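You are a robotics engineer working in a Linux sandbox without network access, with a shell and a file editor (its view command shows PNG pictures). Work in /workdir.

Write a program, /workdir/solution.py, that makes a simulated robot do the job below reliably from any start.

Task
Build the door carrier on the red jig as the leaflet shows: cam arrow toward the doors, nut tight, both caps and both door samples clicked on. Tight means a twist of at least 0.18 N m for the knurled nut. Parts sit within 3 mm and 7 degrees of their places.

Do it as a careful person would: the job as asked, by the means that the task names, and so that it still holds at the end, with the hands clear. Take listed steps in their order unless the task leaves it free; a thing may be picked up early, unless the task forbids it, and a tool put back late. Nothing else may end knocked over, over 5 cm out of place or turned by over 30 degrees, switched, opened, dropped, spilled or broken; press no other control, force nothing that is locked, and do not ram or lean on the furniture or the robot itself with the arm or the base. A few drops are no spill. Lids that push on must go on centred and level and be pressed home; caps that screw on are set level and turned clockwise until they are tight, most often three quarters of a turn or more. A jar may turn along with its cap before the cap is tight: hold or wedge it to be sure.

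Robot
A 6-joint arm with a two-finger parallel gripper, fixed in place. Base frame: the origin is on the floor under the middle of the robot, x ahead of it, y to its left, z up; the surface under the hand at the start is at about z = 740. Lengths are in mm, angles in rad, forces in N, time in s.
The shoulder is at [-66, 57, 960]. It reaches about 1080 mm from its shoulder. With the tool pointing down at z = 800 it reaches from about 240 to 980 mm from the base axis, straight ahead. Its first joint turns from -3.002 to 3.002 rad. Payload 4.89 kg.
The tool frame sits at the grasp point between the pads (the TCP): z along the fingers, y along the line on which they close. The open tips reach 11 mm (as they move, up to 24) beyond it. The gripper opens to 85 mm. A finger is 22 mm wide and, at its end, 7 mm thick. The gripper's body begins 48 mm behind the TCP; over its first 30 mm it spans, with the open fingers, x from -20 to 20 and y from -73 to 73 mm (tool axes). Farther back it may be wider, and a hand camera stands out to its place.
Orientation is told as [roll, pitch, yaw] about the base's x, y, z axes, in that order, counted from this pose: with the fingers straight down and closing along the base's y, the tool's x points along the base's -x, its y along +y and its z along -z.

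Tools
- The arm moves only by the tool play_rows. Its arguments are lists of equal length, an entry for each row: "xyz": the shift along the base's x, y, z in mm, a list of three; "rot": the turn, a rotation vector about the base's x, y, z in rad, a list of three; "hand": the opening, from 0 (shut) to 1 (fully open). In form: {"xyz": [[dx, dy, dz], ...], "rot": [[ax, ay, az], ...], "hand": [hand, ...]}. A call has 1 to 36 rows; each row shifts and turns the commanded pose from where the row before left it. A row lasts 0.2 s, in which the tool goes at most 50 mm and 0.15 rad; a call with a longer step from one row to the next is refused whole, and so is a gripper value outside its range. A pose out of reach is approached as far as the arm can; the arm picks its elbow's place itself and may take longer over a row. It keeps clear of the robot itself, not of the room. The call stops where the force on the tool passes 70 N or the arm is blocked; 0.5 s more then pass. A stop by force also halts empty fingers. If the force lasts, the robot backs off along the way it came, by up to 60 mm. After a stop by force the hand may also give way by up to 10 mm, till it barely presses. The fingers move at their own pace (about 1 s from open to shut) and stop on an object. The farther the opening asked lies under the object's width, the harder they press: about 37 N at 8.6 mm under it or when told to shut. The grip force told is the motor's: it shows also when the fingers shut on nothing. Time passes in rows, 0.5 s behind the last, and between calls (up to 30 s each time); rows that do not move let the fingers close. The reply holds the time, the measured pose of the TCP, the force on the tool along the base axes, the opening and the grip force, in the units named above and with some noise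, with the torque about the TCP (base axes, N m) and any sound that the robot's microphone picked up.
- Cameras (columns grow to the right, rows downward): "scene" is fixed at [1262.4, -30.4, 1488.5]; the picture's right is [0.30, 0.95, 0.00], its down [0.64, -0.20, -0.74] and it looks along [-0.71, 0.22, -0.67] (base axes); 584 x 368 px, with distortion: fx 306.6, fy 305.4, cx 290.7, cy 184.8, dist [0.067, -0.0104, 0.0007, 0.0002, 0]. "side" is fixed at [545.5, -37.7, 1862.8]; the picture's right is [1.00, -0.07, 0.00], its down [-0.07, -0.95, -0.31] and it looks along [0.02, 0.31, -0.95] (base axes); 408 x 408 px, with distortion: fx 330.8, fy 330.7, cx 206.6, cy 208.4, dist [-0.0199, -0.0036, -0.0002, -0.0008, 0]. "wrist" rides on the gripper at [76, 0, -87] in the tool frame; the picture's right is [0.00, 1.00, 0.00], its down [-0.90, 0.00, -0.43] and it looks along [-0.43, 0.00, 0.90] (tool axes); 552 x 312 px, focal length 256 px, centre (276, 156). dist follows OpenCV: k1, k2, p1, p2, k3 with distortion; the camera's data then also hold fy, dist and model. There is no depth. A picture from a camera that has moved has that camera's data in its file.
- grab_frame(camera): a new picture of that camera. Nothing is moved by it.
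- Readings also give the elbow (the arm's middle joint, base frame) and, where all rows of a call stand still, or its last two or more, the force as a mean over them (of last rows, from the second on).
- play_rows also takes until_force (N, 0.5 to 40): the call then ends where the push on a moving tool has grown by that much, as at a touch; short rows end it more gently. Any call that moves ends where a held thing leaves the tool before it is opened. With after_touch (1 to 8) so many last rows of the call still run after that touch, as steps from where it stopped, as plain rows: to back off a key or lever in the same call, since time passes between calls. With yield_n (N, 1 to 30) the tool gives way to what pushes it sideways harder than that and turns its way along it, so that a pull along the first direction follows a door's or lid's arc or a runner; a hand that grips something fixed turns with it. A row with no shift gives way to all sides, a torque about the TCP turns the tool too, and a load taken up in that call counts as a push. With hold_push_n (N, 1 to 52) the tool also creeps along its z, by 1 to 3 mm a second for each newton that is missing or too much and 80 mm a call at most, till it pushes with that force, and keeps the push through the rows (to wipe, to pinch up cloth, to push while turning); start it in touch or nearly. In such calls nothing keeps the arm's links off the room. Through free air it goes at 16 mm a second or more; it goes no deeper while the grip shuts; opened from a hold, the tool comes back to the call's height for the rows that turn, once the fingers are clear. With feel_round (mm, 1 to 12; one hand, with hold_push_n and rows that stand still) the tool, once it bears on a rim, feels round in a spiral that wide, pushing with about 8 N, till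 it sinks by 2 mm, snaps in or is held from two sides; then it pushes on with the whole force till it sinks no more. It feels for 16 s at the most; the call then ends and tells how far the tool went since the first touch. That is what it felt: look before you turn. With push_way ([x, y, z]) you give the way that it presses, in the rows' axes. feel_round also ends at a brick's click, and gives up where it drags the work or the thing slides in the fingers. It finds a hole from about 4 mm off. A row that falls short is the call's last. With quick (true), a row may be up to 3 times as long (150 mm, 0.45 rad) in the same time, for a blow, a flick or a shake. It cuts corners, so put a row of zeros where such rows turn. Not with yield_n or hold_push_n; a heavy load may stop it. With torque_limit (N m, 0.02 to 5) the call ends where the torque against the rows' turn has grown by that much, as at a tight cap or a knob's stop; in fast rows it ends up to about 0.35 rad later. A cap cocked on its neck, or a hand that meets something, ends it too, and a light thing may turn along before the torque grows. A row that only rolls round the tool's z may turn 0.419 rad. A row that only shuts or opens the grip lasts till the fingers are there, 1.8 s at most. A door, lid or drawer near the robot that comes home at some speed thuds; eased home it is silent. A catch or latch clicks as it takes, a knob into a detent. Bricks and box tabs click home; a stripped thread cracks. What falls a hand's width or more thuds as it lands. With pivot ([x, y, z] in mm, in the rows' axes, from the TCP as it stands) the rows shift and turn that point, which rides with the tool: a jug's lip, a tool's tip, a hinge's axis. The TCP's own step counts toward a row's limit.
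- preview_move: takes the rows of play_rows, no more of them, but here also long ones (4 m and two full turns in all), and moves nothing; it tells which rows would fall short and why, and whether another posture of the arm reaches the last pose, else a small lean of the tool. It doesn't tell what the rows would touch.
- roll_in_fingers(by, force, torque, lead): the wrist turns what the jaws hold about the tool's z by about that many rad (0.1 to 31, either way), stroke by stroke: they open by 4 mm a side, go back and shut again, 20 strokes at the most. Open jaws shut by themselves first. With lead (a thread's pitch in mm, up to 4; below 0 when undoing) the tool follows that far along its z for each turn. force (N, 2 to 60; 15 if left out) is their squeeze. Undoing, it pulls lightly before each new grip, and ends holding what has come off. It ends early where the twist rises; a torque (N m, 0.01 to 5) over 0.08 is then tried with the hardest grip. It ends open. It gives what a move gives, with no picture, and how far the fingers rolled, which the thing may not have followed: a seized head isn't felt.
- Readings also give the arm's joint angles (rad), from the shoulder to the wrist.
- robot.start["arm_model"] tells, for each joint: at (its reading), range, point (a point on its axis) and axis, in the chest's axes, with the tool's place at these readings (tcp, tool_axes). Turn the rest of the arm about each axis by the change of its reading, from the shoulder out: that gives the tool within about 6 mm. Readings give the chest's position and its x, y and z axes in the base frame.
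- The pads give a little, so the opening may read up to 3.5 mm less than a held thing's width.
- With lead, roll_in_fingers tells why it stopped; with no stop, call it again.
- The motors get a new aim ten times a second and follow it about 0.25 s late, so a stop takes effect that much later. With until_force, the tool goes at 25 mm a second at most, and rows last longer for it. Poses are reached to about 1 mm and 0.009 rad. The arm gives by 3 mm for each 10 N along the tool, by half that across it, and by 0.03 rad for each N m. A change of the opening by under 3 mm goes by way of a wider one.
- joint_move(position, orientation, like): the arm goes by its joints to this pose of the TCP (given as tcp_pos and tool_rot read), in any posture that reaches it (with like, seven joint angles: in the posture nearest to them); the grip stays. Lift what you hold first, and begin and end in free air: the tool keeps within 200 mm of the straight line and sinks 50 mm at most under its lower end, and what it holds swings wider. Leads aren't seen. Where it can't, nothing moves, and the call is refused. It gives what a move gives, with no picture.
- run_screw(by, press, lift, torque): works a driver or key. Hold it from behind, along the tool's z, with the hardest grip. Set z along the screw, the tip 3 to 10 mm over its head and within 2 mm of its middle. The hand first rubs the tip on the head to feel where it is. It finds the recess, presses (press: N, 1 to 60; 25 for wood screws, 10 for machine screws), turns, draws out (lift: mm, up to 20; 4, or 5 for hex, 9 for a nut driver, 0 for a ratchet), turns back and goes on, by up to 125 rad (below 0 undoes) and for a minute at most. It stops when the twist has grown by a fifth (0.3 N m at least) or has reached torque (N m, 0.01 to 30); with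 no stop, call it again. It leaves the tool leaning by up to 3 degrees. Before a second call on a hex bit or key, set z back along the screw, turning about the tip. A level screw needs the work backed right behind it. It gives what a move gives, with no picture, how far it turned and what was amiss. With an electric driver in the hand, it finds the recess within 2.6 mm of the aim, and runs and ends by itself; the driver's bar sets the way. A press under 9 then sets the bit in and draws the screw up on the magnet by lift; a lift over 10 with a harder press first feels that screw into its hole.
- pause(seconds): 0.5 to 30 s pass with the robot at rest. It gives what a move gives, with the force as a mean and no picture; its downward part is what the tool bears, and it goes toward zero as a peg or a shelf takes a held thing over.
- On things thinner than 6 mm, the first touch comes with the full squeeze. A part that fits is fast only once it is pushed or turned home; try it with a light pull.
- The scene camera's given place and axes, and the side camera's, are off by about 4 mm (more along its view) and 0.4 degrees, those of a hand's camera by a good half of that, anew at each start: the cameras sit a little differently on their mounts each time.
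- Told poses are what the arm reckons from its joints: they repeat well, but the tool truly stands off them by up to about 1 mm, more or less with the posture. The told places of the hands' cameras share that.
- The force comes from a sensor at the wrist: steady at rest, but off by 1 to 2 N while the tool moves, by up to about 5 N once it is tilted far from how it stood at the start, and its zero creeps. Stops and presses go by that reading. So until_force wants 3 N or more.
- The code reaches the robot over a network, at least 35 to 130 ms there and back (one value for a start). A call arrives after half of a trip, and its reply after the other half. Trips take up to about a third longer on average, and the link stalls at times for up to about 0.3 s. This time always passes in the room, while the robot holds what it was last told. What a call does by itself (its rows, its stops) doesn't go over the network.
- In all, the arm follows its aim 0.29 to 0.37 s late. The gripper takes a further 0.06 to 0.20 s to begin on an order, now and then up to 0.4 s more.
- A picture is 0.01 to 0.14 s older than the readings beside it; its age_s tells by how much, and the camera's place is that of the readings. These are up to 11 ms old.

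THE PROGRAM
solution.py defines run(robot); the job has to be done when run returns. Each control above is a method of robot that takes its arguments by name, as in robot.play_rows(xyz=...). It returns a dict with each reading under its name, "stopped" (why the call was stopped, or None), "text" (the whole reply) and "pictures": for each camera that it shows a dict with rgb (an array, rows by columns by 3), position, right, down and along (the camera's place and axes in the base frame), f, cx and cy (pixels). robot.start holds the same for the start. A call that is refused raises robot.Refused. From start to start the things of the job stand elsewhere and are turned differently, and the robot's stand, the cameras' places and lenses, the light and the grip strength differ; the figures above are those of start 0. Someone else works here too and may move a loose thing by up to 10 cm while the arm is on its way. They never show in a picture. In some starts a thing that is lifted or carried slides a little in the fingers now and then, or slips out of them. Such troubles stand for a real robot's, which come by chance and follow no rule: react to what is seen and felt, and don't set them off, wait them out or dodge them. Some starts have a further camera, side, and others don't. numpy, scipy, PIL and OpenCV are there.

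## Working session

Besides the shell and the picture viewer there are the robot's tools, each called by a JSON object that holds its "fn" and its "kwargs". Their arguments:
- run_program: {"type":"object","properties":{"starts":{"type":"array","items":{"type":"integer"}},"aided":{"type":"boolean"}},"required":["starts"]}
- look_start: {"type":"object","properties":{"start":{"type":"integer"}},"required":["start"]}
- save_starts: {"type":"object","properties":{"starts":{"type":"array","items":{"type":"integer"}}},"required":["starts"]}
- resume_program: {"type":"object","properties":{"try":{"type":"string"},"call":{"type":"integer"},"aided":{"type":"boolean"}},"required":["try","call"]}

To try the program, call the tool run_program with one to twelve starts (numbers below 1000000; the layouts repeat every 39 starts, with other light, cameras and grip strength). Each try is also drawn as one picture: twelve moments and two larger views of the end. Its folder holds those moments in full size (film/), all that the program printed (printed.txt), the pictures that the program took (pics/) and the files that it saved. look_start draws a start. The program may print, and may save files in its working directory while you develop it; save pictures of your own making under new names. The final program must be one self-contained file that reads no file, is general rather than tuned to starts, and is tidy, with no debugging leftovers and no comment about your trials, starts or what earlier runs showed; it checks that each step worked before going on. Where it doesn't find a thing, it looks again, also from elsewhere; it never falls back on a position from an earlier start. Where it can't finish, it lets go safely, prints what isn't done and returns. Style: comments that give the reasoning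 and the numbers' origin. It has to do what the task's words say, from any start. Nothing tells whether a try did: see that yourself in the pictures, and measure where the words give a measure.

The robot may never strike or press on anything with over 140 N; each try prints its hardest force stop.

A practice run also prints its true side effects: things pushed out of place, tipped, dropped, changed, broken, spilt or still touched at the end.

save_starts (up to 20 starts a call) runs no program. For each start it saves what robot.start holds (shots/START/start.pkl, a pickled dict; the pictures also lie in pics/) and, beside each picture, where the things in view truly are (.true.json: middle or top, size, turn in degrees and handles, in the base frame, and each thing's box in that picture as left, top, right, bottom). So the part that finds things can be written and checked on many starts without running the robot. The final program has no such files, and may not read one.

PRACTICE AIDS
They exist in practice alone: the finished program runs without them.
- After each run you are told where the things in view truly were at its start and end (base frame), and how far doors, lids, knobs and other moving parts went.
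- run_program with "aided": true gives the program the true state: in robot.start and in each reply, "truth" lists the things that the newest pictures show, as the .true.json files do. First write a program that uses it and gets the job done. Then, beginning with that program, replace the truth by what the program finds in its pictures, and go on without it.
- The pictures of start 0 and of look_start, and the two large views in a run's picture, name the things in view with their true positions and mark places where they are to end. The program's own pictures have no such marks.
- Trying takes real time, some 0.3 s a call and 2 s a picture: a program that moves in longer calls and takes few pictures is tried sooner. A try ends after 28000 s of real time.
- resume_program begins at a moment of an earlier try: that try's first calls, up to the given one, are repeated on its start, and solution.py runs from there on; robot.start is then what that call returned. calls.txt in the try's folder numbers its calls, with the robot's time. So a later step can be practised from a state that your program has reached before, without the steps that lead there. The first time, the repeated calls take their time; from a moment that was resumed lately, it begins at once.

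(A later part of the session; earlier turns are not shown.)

```bash
cd /workdir; cat src/g_grasp.py src/h_steps.py
```

```text
# ======================================================================================
# Choosing how to hold a part
# ======================================================================================

def holder_handles(side):
    return [(Y, 44.8, [(28, -6.5 * side, 14), (40, -6.5 * side, 14), (16, -6.5 * side, 14)], 0),
            (Z, 27.0, [(25, 0, 13.5), (25, -8 * side, 13.5), (25, 8 * side, 13.5)], 0)]


# Opposite faces to grip: closing axis, width, points between them (the best first), and a
# cost for a poorer hold. A door is held by its panel: fingers on its block would meet the
# holder before the click. A damper's highest point serves where it lies against a board's edge.
HANDLES = {
    "arm": [(Y, 36.0, [(90, 0, -8.5), (64, 0, 0.7), (125, 0, -15.7), (150, 0, -15.7), (36, 0, 6.2), (10, 0, 6.2)], 0),
            (unit(np.array([22, 0, 62.2])), 11.8, [(90, 0, -8.5), (90, 10, -8.5), (90, -10, -8.5)], 0)],
    "left holder": holder_handles(-1),
    "right holder": holder_handles(1),
    "door": [(Y, 22.4, [(25.5, -6.6, 88), (-25.5, -6.6, 88)], 0), (X, 25.0, [(0, 15, 86.5)], 1),
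             (Y, 17.8, [(47, -8.9, 88), (-47, -8.9, 88), (48, -8.9, 50), (-48, -8.9, 50), (0, -8.9, 12)], 0)],
    "damper": [(Y, 14.0, [(0, 0, 13), (0, 0, 9), (12, 0, 13), (-12, 0, 13), (0, 0, 15.4)], 0), (Z, 18.0, [(0, 0, 9)], 0),
               (X, 50.0, [(0, 3.5, 13.5), (0, -3.5, 13.5), (0, 0, 15.4)], 0.5)],
    "cam": [(flat(0, 0, 0, rad(turn))[:3, 1], 56.0, [(0, 0, 6), (0, 0, 8)], 0) for turn in (0, 18, -18, 36.5, -36.5)]
           + [(Z, 12.0, [(-18, 0, 6), (0, 18, 6), (0, -18, 6)], 0), (X, 69.2, [(6.6, 0, 6), (6.6, 0, 8)], 2)],
    "nut": [(Y, 33.0, [(0, 0, 7.5), (0, 0, 10)], 0)],
    "bush": [(Y, 26.0, [(0, 0, 4), (0, 0, 5.3)], 0)],
    "cap": [(Y, 20.0, [(0, 0, 7), (0, 0, 9.5)], 0)],
}
STAND_OFF = 45.0  # mm back along the fingers, where the hand looks once more
PUSH_GAP, PUSH_OPENING = 7.0, 55.0  # where the fingers come down to push the jig; they fit between its arms


class Grasp:
    """The tool's pose G in the part's frame. `depth`: how far the tips reach past the point."""

    def __init__(self, kind, R, width, point, depth, offset=0.0, cost=0.0):
        self.kind, self.width, self.point = kind, width, point
        self.G = pose(point + R @ (offset, 0, depth - tip_reach(width)), R)
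        self.fingers = apply(self.G, [(x, side * (width / 2 + y), tip_reach(width) - up) for x in (-11, 0, 11)
                                      for y, up in ((0, 0), (10, 0), (16.5, 6)) for side in SIDES])  # tips and shoulders
        self.cost = cost + 2.5 / depth + (offset / 9) ** 2

    def clear(self):
        """Whether the hand gets there and shuts without meeting the rest of the part."""
        shape = SHAPES[self.kind]
        points = np.abs(apply(inv(self.G), np.r_[shape.skin, shape.points]) + (0, 0, 500)) - (0, 0, 500)
        return not any(((points[:, 0] < max(-low[0], high[0]) + 1) & (points[:, 1] > low[1]) & (points[:, 1] < high[1] + 1)
                        & (points[:, 2] < high[2] + 1)).any() for low, high in hand_boxes(self.width + 12, self.width + 1.6))


@functools.lru_cache(None)
def grasps(kind, step):
    """For each way of turning the tool round the part, the grasps with that turn, best first."""
    groups = []
    for closing, width, points, cost in HANDLES[kind]:
        first = unit(np.cross(closing, np.cross(closing, Z if abs(closing[2]) < 0.9 else Y)))
        for angle, sign in itertools.product(rad(np.arange(0, 360, step)), (1, -1)):
            approach = apply(pose(turn=closing * angle), first)
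            R = np.array([np.cross(sign * closing, approach), sign * closing, approach]).T
            groups.append(sorted((Grasp(kind, R, width, np.array(point, float), depth, offset, cost + 0.4 * rank)
                                  for rank, point in enumerate(points) for depth in (2, 2.7, 3.5, 5, 8, 10)
                                  for offset in (0, 4, -4, 8, -8)), key=lambda g: g.cost))
    return groups


def lean_of(T):
    return np.arccos(np.clip(-T[2, 2], -1, 1))


def gap_between(shape, T, other):
    """About how far a shape at T is from another thing; below zero they overlap."""
    points = np.r_[shape.corners, shape.skin[::3]]
    return -other.shape.depth_inside(apply(inv(other.T) @ T, points)).max()


def spins(kind, T, step=15):
    return [T @ flat(0, 0, 0, a) for a in rad(np.arange(0, 360 if kind in ROUND else 1, step))]


@functools.lru_cache(None)
def comes_to_rest(kind, up):
    """Which direction of a part points up in the end, if it is let go with `up` pointing up."""
    shape, up = SHAPES[kind], unit(np.array(up))
    for _ in range(60):
        near = np.r_[[up], apply(pose(turn=turn_between(Z, up)), unit(ring(circle(0.05, n=12), 1)))]
        heights = ((shape.centre - shape.corners) @ near.T).max(0)
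        if heights.min() > heights[0] - 0.05:
            break
        up = near[heights.argmin()]
    return up


class Visit:
    """How the hand gets to a pose and away: how wide it opens, and the shift back into free air."""

    def __init__(self, cost, T, opening, back):
        self.cost, self.T, self.opening, self.back = cost, T, opening, back
        self.spin = np.eye(4)  # at a seat, how a round part is turned in it


Plan = collections.namedtuple("Plan", "cost thing grasp pick place")


class Planner:
    """Chooses the grasp for a part, so that it suits both where it lies and where it is to go."""

    def __init__(self, hand):
        self.hand, self.world, self.kinematics = hand, hand.world, hand.kinematics

    def visit(self, thing, T, width, margins):
        """The best Visit to the tool pose T, opening by one of the margins on each side, or None."""
        def gap(shift, enough):
            return self.world.clearance(shifted(T, shift), boxes, [thing], enough)

        if not self.kinematics.reaches(T, 2):
            return None
        back, best = -T[:3, 2], None
        for k, margin in enumerate(margins):
            opening = min(width + 2 * margin, FULL_OPENING)
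            boxes = hand_boxes(opening, width)
            if best and best.cost < 0.5 * k or gap(0 * Z, 1) < 0.5:
                continue
            beside = min(gap(shift + 4 * Z, 4) for shift in (0 * Z, 15 * back, 30 * back))
            for far in (STAND_OFF, 110) if beside > 0.5 else ():
                if (self.kinematics.reaches(shifted(T, far * back), 2) and self.kinematics.reaches(shifted(T, far * back + 25 * Z))
                        and min(gap(far * back + up * Z, 4) for up in (0, 40, 90)) > 3):
                    cost = 0.5 * k + 0.5 * (4 - beside) + (far > STAND_OFF)
                    if not best or cost < best.cost:
                        best = Visit(cost, T, opening, far * back)
                    break
        return best

    def choose(self, thing, turns, place, thorough=False):
        """The cheapest Plan, or None. If a quick search finds none, a thorough one follows.

        turns(G): the cost of ending with the tool turned so in the part's frame, None if it can't.
        place(grasp): the Visit at the far end, or None.
        """
        step, most_turns, most_tries, margins = (7.5, 1600, 12, (6.5, 3.5, 2.5)) if thorough else (15, 260, 4, (6.5, 3.5))
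        floor = max(thing.shape.lowest(thing.T), self.world.table)
        now = self.kinematics.lean_and_spin(self.hand.aim)[3]
        options, placed = [], {}
        around = [t for t in self.world.things if t is not thing and gap_between(thing.shape, thing.T, t) < 40]

        def fitting(T, group):
            """Those grasps whose fingers keep off the ground and the neighbours."""
            points = apply(T, np.concatenate([grasp.fingers for grasp in group]))
            free = points[:, 2] > floor + 1
            for other in around:
                free[free] = other.shape.depth_inside(apply(inv(other.T), points[free])) < -0.5
            return itertools.compress(group, free.reshape(len(group), -1).all(1))

        for group in grasps(thing.kind, step):
            ends = [(T, T @ group[0].G) for T in spins(thing.kind, thing.T, step)]
            ends = [(T, A) for T, A in ends if lean_of(A) < rad(64) and self.kinematics.reaches(A, -8 - thing.shape.radius / 2)]
            far_cost = turns(group[0].G) if ends else None
            for T, A in ends if far_cost is not None else ():
                cost = far_cost + 2.2 * lean_of(A) ** 2 + 0.08 * abs(self.kinematics.lean_and_spin(A)[3] - now)
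                cost += 3 * any(np.linalg.norm(rotvec(A @ inv(B))) < rad(20) for B in thing.shunned)
                options.append((cost, T, group))
        best = None
        for cost, T, group in sorted(options, key=lambda o: o[0])[:most_turns]:
            if best and cost + group[0].cost > best.cost:
                continue
            tried, hopeless = 0, []
            for grasp in fitting(T, group):
                A = T @ grasp.G
                if tried == most_tries or best and cost + grasp.cost > best.cost:
                    break
                if (placed.get(grasp, True) is None or tuple(grasp.point) in hopeless or not grasp.clear
                        or not self.kinematics.reaches(A, 2)):
                    continue
                gap = self.world.clearance(A, hand_boxes(grasp.width + 2 * margins[-1], grasp.width), [thing], 1)
                if gap < -10:  # more than another depth or offset would gain
                    hopeless.append(tuple(grasp.point))
                if gap > 0.5 and grasp not in placed:
                    placed[grasp] = place(grasp)
                tried += placed.get(grasp, True) is not None
                pick = gap > 0.5 and placed[grasp] and self.visit(thing, A, grasp.width, margins)
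                if pick and (not best or cost + grasp.cost + pick.cost + placed[grasp].cost < best.cost):
                    best = Plan(cost + grasp.cost + pick.cost + placed[grasp].cost, thing, grasp, pick, placed[grasp])
        return best if best or thorough else self.choose(thing, turns, place, True)

    def seat_visit(self, thing, step, G, width):
        """The best Visit that puts the part, held as G says, into its seat."""
        best = None
        ways = [(S, S @ G) for S in spins(thing.kind, step.seat(), 22.5)]
        ways = [(S, B, 0.1 * abs(self.kinematics.solve(B)[2])) for S, B in ways
                if self.kinematics.reaches(shifted(B, -step.way() * (step.entry + 22)))]
        for S, B, cost in sorted(ways, key=lambda w: w[2]):
            visit = self.visit(thing, B, width, (4, 2.5)) if not best or cost < best.cost else None
            if visit and (not best or visit.cost + cost < best.cost):
                best, visit.cost, visit.spin = visit, visit.cost + cost, inv(step.seat()) @ S
        return best

    def direct(self, thing, step):
        """A grasp that takes the part straight to its seat."""
        def turns(G):
            lean = lean_of(G)
            reached = lean < rad(47) and any(self.kinematics.reaches(S @ G, -8) for S in spins(thing.kind, step.seat(), 45))
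            return 4 * lean ** 2 if reached else None

        def place(grasp):
            if grasp.fingers[:, 2].min() >= step.floor:
                return self.seat_visit(thing, step, grasp.G, grasp.width)
        return self.choose(thing, turns, place)

    def free_spots(self, thing):
        """Other places on the table, roomy, in easy reach and away from the walls, the best first."""
        world = self.world
        free = (world.heights([0], [thing], world.reserved)[0] <= world.table) & (world.top > 0)
        room = world.CELL * cv2.distanceTransform(ndimage.binary_opening(free, disc(3)).astype(np.uint8), cv2.DIST_L2, 5)
        xy = world.CORNER + world.CELL * np.argwhere(room > thing.shape.radius + 12)
        out, away = (np.linalg.norm(xy - place[:2], axis=1) for place in (self.kinematics.foot, thing.middle))
        rating = (np.minimum(room[world.cells(xy)], thing.shape.radius + 85) - 0.05 * away - 40 * (away < 50)
                  - np.maximum(np.abs(out - 600) - 170, 0) - 0.3 * np.maximum(170 - world.room[world.cells(xy)], 0))
        spots = []
        while len(spots) < 5 and len(xy):
            spots.append(xy[rating.argmax()])
            far = np.linalg.norm(xy - spots[-1], axis=1) > 90
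            xy, rating = xy[far], rating[far]
        return spots

    def tipping(self, kind, G):
        """(cost, the tool's turn) at which to let go of a part, so that it comes to lie as upright as can be.

        The tool leans best about its line of closing. Leaning across it, one finger ends under the part.
        """
        shape, options = SHAPES[kind], []
        for axis, lean in itertools.product((Y, X), rad(np.arange(-52.5, 53, 7.5))):
            tool = pose(turn=axis * lean) @ pose(turn=DOWN)
            up = (G @ inv(tool))[:3, 2]
            end = comes_to_rest(kind, tuple(up.round(3)))
            fall = turn_between(end, up)
            farther = apply(pose(turn=unit(fall) * rad(10)), up)  # it must still get there from 10 degrees farther off
            stable = any(rest[2, :3] @ end > 0.99 or kind in ROUND and abs(np.arcsin(rest[2, 2]) - np.arcsin(end[2])) < 0.14
                         for rest in rests(kind)) or kind in TWO_FACED and end[2] < -0.99
            if stable and (np.linalg.norm(fall) < rad(8) or comes_to_rest(kind, tuple(farther.round(3))) @ end > 0.95):
                left = np.arccos(np.clip(abs(end[2]) if kind in TWO_FACED else end[2], -1, 1))
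                sinks = np.subtract(*((shape.centre - shape.corners) @ np.c_[up, end]).max(0))  # mm, of its centre
                options.append((6 * max(left - 0.2, 0) + 2.5 * max(1, sinks / 6) * fall @ fall + (2 + 2 * axis[0]) * lean ** 2, tool))
        return min(options, key=lambda o: o[0], default=(None, pose(turn=DOWN)))

    def lies_handy(self, thing, T):
        """Whether a part let go at T, should it end on its side, can be gripped again from its own top."""
        up = T[:3, :3] @ comes_to_rest(thing.kind, tuple(T[2, :3].round(3)))
        top = apply(pose(turn=turn_between(up, Z)), T[:3, 2])
        leaning = flat(*apply(T, thing.shape.centre), np.arctan2(-top[1], -top[0])) @ pose(turn=-Y * rad(45))
        tools = [leaning @ pose(Z * (thing.shape.radius / 2 + 28), DOWN) @ flat(0, 0, 0, spin) for spin in (0, np.pi)]
        return abs(top[2]) > 0.8 or any(
            self.kinematics.reaches(A, 25) and self.world.clearance(A, hand_boxes(60), [thing], 4) > 3 for A in tools)

    def table_visit(self, thing, G, width, tool, spots):
        """The best Visit that lays the part, held as G says, on a free spot, with the tool leaning as given."""
        best, half = None, width / 2 + 12.5  # to the outside of a finger that has let go
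        for k, (x, y) in enumerate(spots):
            for yaw in rad(np.arange(0, 360, 30)):
                R = flat(0, 0, 0, yaw) @ tool @ inv(G)
                B = thing.shape.lying(R, x, y, self.world.table) @ G
                lacking = self.world.table + 1 - apply(B, ring(rect(-11, 11, -half, half), tip_reach(width)))[:, 2].min()
                cost = 0.15 * k + 0.1 * abs(self.kinematics.solve(B)[2]) + 0.3 * max(lacking, 0)
                if lacking < 4 and (not best or cost < best.cost):
                    visit = self.visit(thing, shifted(B, Z * max(lacking, 0)), width, (5,))
                    cost += 3 * (visit is None or not self.lies_handy(thing, B @ inv(G)))
                    if visit and (not best or visit.cost + cost < best.cost):
                        best, visit.cost = visit, visit.cost + cost
            if best and best.cost < 0.15 * k + 0.6:
                break
        return best

    def by_way_of_table(self, thing):
        """A grasp that lays the part down elsewhere, more upright than it is if it isn't."""
        spots = self.free_spots(thing)
        tipping = functools.lru_cache(None)(lambda R: self.tipping(thing.kind, pose(turn=np.reshape(R, (3, 3)))))

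        def place(grasp):
            return self.table_visit(thing, grasp.G, grasp.width, tipping(tuple(grasp.G[:3, :3].flat))[1], spots)
        return self.choose(thing, lambda G: tipping(tuple(G[:3, :3].flat))[0], place)

    def pick_cost(self, thing, among):
        """How hard the part would be to pick up at all, if only these other things stood about."""
        present, self.world.things = self.world.things, among
        plan = self.choose(thing, lambda G: 0.0, lambda grasp: Visit(0.0, None, None, None))
        self.world.things = present
        return plan.cost if plan else np.inf

    def blockers(self, thing):
        """Loose neighbours without which the part could be picked up, the most hindering first."""
        near = [t for t in self.world.loose() if t is not thing and gap_between(thing.shape, thing.T, t) < 2.5 * t.shape.radius + 30]
        costs = [self.pick_cost(thing, [t for t in self.world.things if t is not other]) for other in near]
        return [near[k] for k in np.argsort(costs) if costs[k] < np.inf]

    def walled_in(self, thing, steps, T):
        """Whether a loose part would be in the way, or hard to get at, by the time that it is due.

        T is where the jig will stand, `steps` are those still to do.
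        """
        due = max(k for k, step in enumerate(steps) if step.kind == thing.kind)
        jig = self.world.all("jig")[0]
        future = [Thing("jig", T)] + [Thing(s.kind, T @ s.on_jig) for s in steps[:due] if s.kind != thing.kind]
        future += [Thing(t.kind, T @ inv(jig.T) @ t.T) for t in self.world.things if t.built]
        gap = min(gap_between(thing.shape, thing.T, t) for t in future)
        if gap > 100:
            return False
        left = [t for t in self.world.things if t.kind in (*BOARDS, "leaflet")]
        left += self.world.loose(*[s.kind for s in steps[due:]])
        cost = self.pick_cost(thing, left + future)
        return gap < 5 and T is not jig.T or cost > 3 and cost > 2 + min(self.pick_cost(thing, self.world.things), 1e3)

    def crowding(self, steps, T):
        """How badly the parts at the arms' ends would lack room or reach, with the jig at T."""
        cost = 0.0
        for step in steps:
            if np.linalg.norm(step.on_jig[:2, 3]) > 100:
                shape, S = SHAPES[step.kind], T @ step.on_jig
                start = S @ pose(-step.along * (step.entry + 6))
                cost += max(0, *[7 - gap_between(shape, at, t) for at in (S, start) for t in self.world.all("leaflet", *BOARDS)])
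                turns = sorted((group[0].G for group in grasps(step.kind, 15)), key=lean_of)
                lean = next((lean_of(G) for G in turns if lean_of(G) < rad(47) for spun in spins(step.kind, S, 45)
                             if all(self.kinematics.reaches(shifted(spun @ G, by), 4) for by in (0 * Z, (start - S)[:3, 3] + 30 * Z))), np.pi)
                cost += 12 * max(lean - rad(16), 0)
        return cost

    def push(self, steps):
        """The shift of the jig that gives the steps room, if the first needs any, and the hand's pose for it.

        The fingers push side by side on the front edge of the jig's plate, either side of its
        centre of mass, so that it slides backward without turning.
        """
        world, jig, boxes = self.world, self.world.all("jig")[0], hand_boxes(PUSH_OPENING)
        if self.crowding(steps[:1], jig.T) < 1:
            return None
        starts = []
        for lean, yaw in itertools.product(rad([0, -10, -20, 10]), rad([-90, 90])):
            A = pose(turn=X * lean) @ flat(0, 0, 0, yaw) @ pose(turn=DOWN)
            tips = apply(A, [(x, 0, tip_reach(PUSH_OPENING)) for x in (-11, 11)])
            A = jig.T @ shifted(A, (0, -75.2 - PUSH_GAP - tips[:, 1].max(), 88 - tips[:, 2].min()))
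            if all(self.kinematics.reaches(B, 2) and world.clearance(B, boxes) > 1.5 for B in (A, shifted(A, 50 * Z))):
                starts.append(A)
        best, least = None, self.crowding(steps, jig.T) - 0.5
        for distance in range(15, 110, 15) if starts else ():
            shift = distance * jig.T[:3, 1]
            T = shifted(jig.T, shift)
            if (min(gap_between(jig.shape, T, t) for t in world.all("leaflet", *BOARDS)) < 4
                    or world.top[world.cells(apply(T, jig.shape.solids[0][0]))].min() < 0):
                break
            cost = self.crowding(steps, T) + distance / 30
            if cost < least:
                best, least = (shift, starts[0]), cost
        return best


# ======================================================================================
# The leaflet's steps
# ======================================================================================

class Step:
    """One part to put on.

    base: the step whose part carries the seat; place: the seat in that part's frame;
    entry: how far before the seat the part first meets something; along: the way it goes in;
    floor: the height on the part below which fingers would meet what lies round the seat.
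    """

    def __init__(self, kind, name, base=None, place=None, entry=0.0, floor=-np.inf, along=-Z):
        self.kind, self.name, self.base, self.place = kind, name, base, place
        self.entry, self.floor, self.along = entry, floor, along
        self.on_jig = base.on_jig @ place if base else np.eye(4)
        self.part = None  # the thing, once it is on

    def seat(self):
        return self.base.part.T @ self.place

    def way(self):
        return self.seat()[:3, :3] @ self.along


def leaflet_steps(jig):
    """The parts in the leaflet's order. Heights follow from the stack of parts under each."""
    def pair(kind, base, place, **more):
        return {side: Step(kind.format(word), f"{word} {kind.split()[-1]}", base[side], place(side), **more)
                for side, word in SIDES.items()}

    stand = Step("jig", "jig")
    stand.part = jig
    on_jig = dict.fromkeys(SIDES, stand)
    arms = pair("arm", on_jig, arm_seat, entry=17)
    dampers = pair("damper", on_jig, lambda side: flat(33 * side, 44.7, 100, rad(90 - 90 * side)), entry=9, floor=9.4)
    cam = Step("cam", "cam", stand, flat(0, 0, 112.8, rad(-90)), entry=26, floor=1)
    nut = Step("nut", "nut", stand, flat(0, 0, 124.8), entry=14, floor=2)
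    bushes = pair("bush", arms, lambda side: flat(182, 0, -9.5), entry=46, floor=1)
    holders = pair("{} holder", arms, lambda side: flat(182, 0, -1.5, rad(-90 * side)), entry=38, floor=3)
    caps = pair("cap", arms, lambda side: flat(182, 0, 26.8), entry=10, floor=1)
    doors = pair("door", holders, lambda side: flat(85.7, 0, -74.6, rad(90)), entry=27, along=Y)
    return [*arms.values(), *dampers.values(), cam, nut, *bushes.values(), *holders.values(), *caps.values(), *doors.values()]
```

```bash
cd /workdir; cat src/i_job.py
```

```text
# ======================================================================================
# Doing the job
# ======================================================================================

class Job:
    ATTEMPTS = 8  # for each step

    def __init__(self, robot):
        self.world = World(Kinematics(robot.start))
        self.hand = Hand(robot, self.world)
        self.scout, self.planner = Scout(self.hand), Planner(self.hand)
        self.steps = []
        self.grasp = None  # how the held part was meant to be gripped

    @property
    def to_do(self):
        return [step for step in self.steps if not step.part]

    # ---- taking a part up and laying it down

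    def take_hold(self, plan):
        """Shut the fingers on a part, and measure how it sits between them."""
        world, hand, thing, grasp, visit = self.world, self.hand, plan.thing, plan.grasp, plan.pick
        thing.T, thing.doubtful = visit.T @ inv(grasp.G), True
        hand.come_down(shifted(visit.T, visit.back), visit.opening)
        sigma = [2, 2, 0.3, 0, 0, 0.04] if thing.level else [1.5, 1.5, 0.6, 0.02, 0.02, 0.03]
        seen = refit(world, thing, [hand.picture()], sigma, pivot=grasp.G[:3, 3])
        if seen.score < 0.35:
            raise Trouble(f"the {thing.kind} is not where it was")
        thing.T, goal = seen.T, seen.T @ grasp.G
        hand.settle(shifted(goal, visit.back))
        blocked = hand.touch((goal - hand.T)[:3, 3], 7) and np.linalg.norm((goal - hand.T)[:3, 3]) > 2.5
        if not blocked:
            hand.set_opening(grasp.width - 12)  # past the 8.6 mm that give the full squeeze
        if blocked or not -4.5 < hand.opening - grasp.width < 2:
            thing.shunned.append(goal)
            self.let_go(visit)
            raise Trouble(f"the fingers did not get round the {thing.kind}")
        # Shutting centres the part between the pads. A leaning one may also tip as they touch it.
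        closing = hand.T[:3, 1]
        thing.T = shifted(thing.T, closing * (closing @ (hand.T - goal)[:3, 3]))
        sigma = [1, 0.3, 0.3, 0.003, 0.01, 0.02] if thing.level else [1.5, 0.3, 1, 0.01, 0.06, 0.02]
        thing.T = refit(world, thing, [hand.picture()], sigma, axes=hand.T[:3, :3], pivot=grasp.G[:3, 3]).T
        hand.held, hand.grip, hand.width, self.grasp = thing, inv(hand.T) @ thing.T, hand.opening, grasp

    def pick(self, plan):
        """Grip a part and lift it clear: straight up, or back along the fingers from under an overhang."""
        hand, thing = self.hand, plan.thing
        self.take_hold(plan)
        boxes = hand_boxes(hand.opening)
        upward = all(self.world.clearance(shifted(hand.T, up * Z), boxes, [thing], 1) > 0.5 for up in (15, 35, 60, 90))
        if hand.touch(Z * (25 if upward else 4), 14):
            thing.shunned.append(plan.pick.T)
            self.let_go(plan.pick)
            raise Trouble(f"the {thing.kind} does not come free")
        if not upward:
            hand.line(shifted(hand.aim, plan.pick.back), 10)

    def let_go(self, visit):
        """Open as far as there is room, and back out along the fingers."""
        hand = self.hand
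        hand.held = None
        hand.set_opening(visit.opening)
        hand.line(shifted(hand.aim, visit.back), 12)

    def lay_down(self, visit=None):
        """Lay the held part on a free spot of the table."""
        hand, planner, thing, G = self.hand, self.planner, self.hand.held, self.grasp.G
        visit = visit or planner.table_visit(thing, G, self.grasp.width, planner.tipping(thing.kind, G)[1],
                                             planner.free_spots(thing))
        if visit is None:
            raise Trouble(f"there is no room to lay the {thing.kind} down")
        hand.come_down(shifted(visit.T, 15 * Z))
        hand.touch(-17 * Z, 5)
        self.let_go(visit)
        thing.shunned, thing.stray = [], False

    def put_aside(self, things):
        """Lay one of these parts on a free spot, or else a neighbour that keeps the hand from one.

        Returns whether it could.
        """
        planner = self.planner
        for thing in itertools.chain(things, (other for t in things for other in planner.blockers(t))):
            plan = planner.by_way_of_table(thing)
            if plan:
                self.pick(plan)
                self.lay_down(plan.place)
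                self.scout.views, self.scout.refuted = [], []
                self.scout.find_parts(thing.middle)
                return True
        return False

    def fetch(self, step):
        """Pick up a part for the step, held so that it can go to its seat.

        A stray one goes first if it can: it may block the seat, or get walled in by its twin.
        """
        for _ in range(6):
            strays = [t for t in self.world.loose(step.kind) if t.stray]
            things = strays or self.world.loose(step.kind)
            plans = [plan for plan in (self.planner.direct(thing, step) for thing in things) if plan]
            if plans:
                return self.pick(min(plans, key=lambda p: p.cost + np.linalg.norm((p.place.T - p.pick.T)[:3, 3]) / 200))
            if not self.put_aside(things):
                if len(things) == len(self.world.loose(step.kind)):
                    break
                for thing in strays:
                    thing.stray = False
        for thing in self.world.loose(step.kind):
            thing.doubtful = True
        raise Trouble(f"no grip takes the {step.kind} to its seat")

    # ---- room for the work

    def make_room(self):
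        """Slide the jig if the next part would not fit in where it stands, and move what would be walled in."""
        world, hand, jig, steps = self.world, self.hand, self.scout.jig, self.to_do
        shift, start = self.planner.push(steps) or (None, None)
        T = jig.T if shift is None else shifted(jig.T, shift)
        world.reserved = [Thing("jig", T), *[Thing(step.kind, T @ step.on_jig) for step in steps],
                          *[Thing("door", T @ step.on_jig @ pose(-40 * Y)) for step in steps if step.kind == "door"]]
        for _ in range(4) if shift is not None or steps[0].kind == "arm" else ():
            if not self.put_aside([t for t in world.loose() if self.planner.walled_in(t, steps, T)]):
                break
        if shift is None:
            return
        hand.come_down(shifted(start, 50 * Z), PUSH_OPENING)
        if refit(world, jig, [hand.picture()], [1.5, 1.5, 0.3, 0, 0, 0.005]).score < 0.4 or hand.touch(-50 * Z, 7):
            raise Trouble("the jig is not where it was")
        stuck = hand.touch(shift + unit(shift) * (PUSH_GAP + 2), 40)  # it slides at 15 to 25 N; the arm gives by 2 mm
        world.move(jig, shifted(jig.T, (hand.T - start)[:3, 3] * (1, 1, 0) - unit(shift) * PUSH_GAP))
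        hand.line(shifted(hand.aim, -unit(shift) * PUSH_GAP), 5)
        self.scout.views = []
        self.scout.refind(jig)
        if stuck:
            raise Trouble("the jig does not slide")

    # ---- putting a part on

    def check_grip(self, view):
        """Take over the held part's pose from the picture if it has slid in the fingers.

        A slide lets it sink and turn about the line of closing, never rise or move sideways.
        Its bevels shift its edges by up to 2 px as the light changes, so less than 3 px is no slide.
        """
        hand, thing = self.hand, self.hand.held
        how = dict(axes=hand.T[:3, :3], pivot=self.grasp.point)
        best = still = refit(self.world, thing, [view], [0.3, 0.3, 0.3, 0.003, 0.003, 0.003], **how)
        for scale in (1, 3):
            slid = refit(self.world, thing, [view], scale * np.array([1.2, 0.15, 2, 0.004, 0.06, 0.004]), **how)
            centre, gripped = (apply(slid.T, p) - apply(thing.T, p) for p in (thing.shape.centre, self.grasp.point))
            if (view.shift(thing.shape, still.T, slid.T) > 3 and slid.score > 1.12 * best.score
                    and (centre[2] < -0.5 and np.hypot(*gripped[:2]) < 2 - centre[2] / 2 or slid.score > 1.8 * still.score)):
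                best = slid
        if best.score < 0.25:
            raise Trouble(f"the {thing.kind} does not sit in the fingers as it did")
        if best is not still:
            thing.T, hand.grip = best.T, inv(hand.T) @ best.T

    def check_seat(self, step, view, least):
        """Measure the seat in the picture that shows the held part too, so that errors of the arm and
        the camera cancel. Returns whether the seat was there."""
        world, jig, base = self.world, self.scout.jig, step.base.part
        still, nudged_on = (refit(world, jig, [view], sigma, pivot=step.on_jig[:3, 3])
                            for sigma in ([1.2, 1.2, 0.3, 0, 0, 0.002], [3, 3, 0.3, 0, 0, 0.02]))
        seen = nudged_on if nudged_on.count > 150 and nudged_on.score > 1.1 * still.score else still
        if seen.count > 60:
            if seen.score < least:
                return False
            world.move(jig, seen.T)
        if base is not jig:  # an arm has 0.4 mm of play on its pins; a holder swivels by 3 degrees
            seen = refit(world, base, [view], [0.7, 0.7, 0.3, 0, 0, 0.03 if step.kind == "door" else 0.004],
                         pivot=step.place[:3, 3] * (step.kind != "door"))
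            base.T = seen.T
        return seen.score > least - 0.1

    def line_up(self, step):
        """Bring the held part before its seat and measure both. Returns the Visit."""
        hand, least = self.hand, 0.45
        for _ in range(4):
            visit = self.planner.seat_visit(hand.held, step, self.grasp.G, self.grasp.width)
            if visit is None:
                break
            # From 22 mm above, the camera sees the seat past the part. A door comes down before its holder.
            hand.come_down(self.aim_for(step, visit, step.entry + 6, 45 if step.kind == "door" else 16))
            view = hand.picture()
            before = hand.grip
            self.check_grip(view)
            if not self.check_seat(step, view, least):
                hand.rise(220)
                if not self.scout.refresh(self.scout.jig.middle):
                    least = 0.3
                elif self.planner.push([step]):
                    raise Trouble("the jig has been moved to where there is no room")
            elif np.linalg.norm(rotvec(hand.grip @ inv(before))) < rad(4):
                return visit
        raise Trouble(f"the {step.kind} could not be lined up with its seat")

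    def aim_for(self, step, visit, back=0.0, up=0.0):
        """The tool's pose with the held part so far before its seat."""
        return shifted(step.seat() @ visit.spin @ inv(self.hand.grip), up * Z - back * step.way())

    def short(self, step, visit):
        return (self.aim_for(step, visit) - self.hand.T)[:3, 3] @ step.way()

    def holds(self, way):
        """A light pull, 3 mm and so some 6 N: whether the part is fast."""
        hand, before = self.hand, self.hand.force
        hand.line(shifted(hand.aim, -3 * way), 1)
        pull = (hand.force - before) @ way
        hand.line(shifted(hand.aim, 3 * way), 1)
        return pull > 3.5

    def push_home(self, step, visit):
        """Push the held part along its way, feeling round where it catches. Returns whether it got home.

        Caps and doors click at 3 N, and the jig slides at 12 N or more, hence the light pushes.
        """
        hand, way, clicks = self.hand, step.way(), step.kind in ("cap", "door")
        rest = 8.5 if step.kind == "nut" else 0.0  # where the nut meets its thread
        hand.heard = ""
        hand.touch(way * (max(self.short(step, visit), 0) + 3), 7)
        for reach in (3, 5):
            if self.short(step, visit) > rest + (2 if clicks else 4) and "snap" not in hand.heard:
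                hand.play([hand.aim] * 2, hold_push_n=8 if step.kind == "door" else 10, feel_round=reach, push_way=way.tolist())
        if clicks and "snap" not in hand.heard and self.short(step, visit) < 5:
            hand.touch(way * 4, 11)
            return "snap" in hand.heard or self.holds(way)
        return self.short(step, visit) < rest + 4 or clicks and "snap" in hand.heard

    def insert(self, step):
        """Line the held part up and slide it home, backing off to measure anew if it catches. Returns the Visit."""
        hand = self.hand
        for _ in range(3):
            visit = self.line_up(step)
            start = self.aim_for(step, visit, step.entry + 4)
            if not hand.line(start, 5, until_force=7):
                hand.settle(start)
                if self.push_home(step, visit):
                    return visit
            self.back_off(step, visit)
        raise Trouble(f"the {step.kind} does not go in")

    def back_off(self, step, visit):
        hand = self.hand
        if hand.touch(step.way() * (self.short(step, visit) - step.entry - 8), 12):
            self.let_go(visit)
            raise Trouble(f"the {step.kind} is stuck short of its seat")

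    def resume(self, step):
        """Grip a part that a trouble left on its way into the seat, and push it home.

        Returns the Visit, or None if the part is yet to be fetched or inserted.
        """
        for thing in self.world.loose(step.kind):
            short = np.clip((step.seat() - thing.T)[:3, 3] @ step.way(), 0, step.entry)
            plan = alike(thing.kind, thing.T, shifted(step.seat(), -short * step.way()), 3, rad(7)) and self.planner.direct(thing, step)
            if plan:
                self.take_hold(plan)
                if thing.kind in ROUND:
                    plan.pick.spin = flat(0, 0, 0, yaw_of(inv(step.seat()) @ thing.T))
                if self.push_home(step, plan.pick):
                    return plan.pick
                return self.back_off(step, plan.pick)

    def tighten(self, step, visit):
        """Run the nut down its 1.5 mm thread until the twist is 0.25 N m, well over the 0.18 asked."""
        hand, nut = self.hand, self.hand.held
        if lean_of(hand.T) > rad(3) or np.hypot(*hand.grip[:2, 3]) > 1.5:  # the wrist must roll about the stud
            height = self.short(step, visit)
            self.let_go(visit)
            G = Grasp("nut", DOWN, self.grasp.width, 7.5 * Z, 5).G
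            visit = self.planner.seat_visit(nut, step, G, self.grasp.width)
            if visit is None:
                raise Trouble("the hand cannot get over the stud")
            hand.grip = inv(G)
            hand.come_down(self.aim_for(step, visit, height + 30), visit.opening)
            if not self.check_seat(step, hand.picture(), 0.35):
                raise Trouble("the jig is not where it was")
            hand.settle(self.aim_for(step, visit, height + 30))
            hand.touch(-30 * Z, 7)
        hand.held, tight = None, False
        for _ in range(5):  # a call makes 2.5 of the 6 turns
            if not tight:
                stopped = hand.call("roll_in_fingers", by=31, force=15, torque=0.25, lead=1.5)["stopped"]
                tight = "rose to the torque" in (stopped or "")
        self.let_go(visit)
        if not tight:
            raise Trouble("the nut did not run down tight")

    def seated(self, step, thing, views):
        """Whether the views show the part in its seat, well within the 3 mm and 7 degrees allowed.

        One that is perched on the seat's rim shows in a free fit, which then finds clearly more edges elsewhere.
        """
        seat, free = step.seat(), []
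        for up in (5, 0):
            thing.T = shifted(seat, up * Z)
            free.append(refit(self.world, thing, views, [2.5, 2.5, 2.5, 0.08, 0.08, 0.06], pivot=thing.shape.centre))
        seen = refit(self.world, thing, views, [1, 1, 0.5, 0.005, 0.005, 0.02], pivot=(0, 0, 0))
        other = max(free, key=lambda f: f.score)
        if other.score > 1.2 * seen.score and max(view.shift(thing.shape, seen.T, other.T) for view in views) > 4:
            seen = other
        good = seen.score > 0.3 and alike(thing.kind, seen.T, seat, 2.8, rad(5))
        thing.T = pose((*seen.T[:2, 3], seat[2, 3]), Z * yaw_of(seen.T)) if good else seen.T
        return good

    def confirm(self, step, thing):
        """Look at the released part from above and from its flanks until two views show it seated."""
        views, flank = [self.hand.picture()], yaw_of(step.seat()) + np.pi / 2
        thing.T = step.seat()
        for k in range(3):
            view = self.hand.look_at(thing.middle, 170, rad(40), flank + np.pi * k, thing, views)
            views += [view] if view else []
            if k:
                self.check_seat(step, views[-1], 0.3)
            if self.seated(step, thing, views[-2:]):
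                step.part, thing.built, thing.doubtful = thing, True, False
                return
        raise Trouble(f"the {step.kind} is not seen in its seat")

    def put_on(self, step):
        visit = self.resume(step)
        if not self.hand.held:
            self.make_room()
            self.fetch(step)
        thing, visit = self.hand.held, visit or self.insert(step)
        if step.kind == "nut":
            self.tighten(step, visit)
        else:
            self.let_go(visit)
        self.confirm(step, thing)

    # ---- the whole

    def take_stock(self):
        """After a trouble: get clear, free the hand, and find what has moved or fallen."""
        hand, place = self.hand, self.hand.T[:3, 3]
        hand.rise(200)
        self.scout.refresh(place)
        if hand.held:
            self.lay_down()
        self.world.seats = [(step.kind, step.seat()) for step in self.to_do if step.base.part]
        self.scout.find_parts(place, fallen=True)

    def start_over(self):
        self.hand.rise(390)
        self.world.forget()
        self.hand.camera.mount, self.scout.views = np.eye(4), []

    def attempt(self, name, work, recover):
        """Do a piece of work, recovering and starting it anew after each trouble."""
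        for attempt in range(self.ATTEMPTS):
            try:
                if attempt:
                    recover()
                return work()
            except TROUBLES as trouble:
                print(f"{name}: {trouble}")
        raise Trouble(f"the {name} did not work out in {self.ATTEMPTS} attempts")

    def run(self):
        scout = self.scout
        self.attempt("survey", scout.survey, self.start_over)
        self.steps = leaflet_steps(scout.jig)
        self.attempt("search for the parts", lambda: scout.find_parts(scout.jig.middle), self.take_stock)
        for step in self.steps:
            self.attempt(step.name, lambda: self.put_on(step), self.take_stock)
            print(f"{step.name}: on")

    def stand_clear(self):
        """Lay down what the hand holds, on a free spot or else right where it is, and lift the hand away."""
        hand = self.hand
        with contextlib.suppress(*TROUBLES):
            if hand.held:
                self.lay_down()
        with contextlib.suppress(*TROUBLES):
            if hand.held:
                hand.touch(Z * (self.world.table - hand.aim[2, 3]), 5)
                hand.held = None
                hand.set_opening(hand.opening + 10)
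            hand.rise(330)


def run(robot):
    job = Job(robot)
    try:
        job.run()
    except Trouble as trouble:
        print(f"Giving up: {trouble}. Not done: {', '.join(step.name for step in job.to_do) or 'everything'}.")
    else:
        print("The door carrier is built.")
    job.stand_clear()
```

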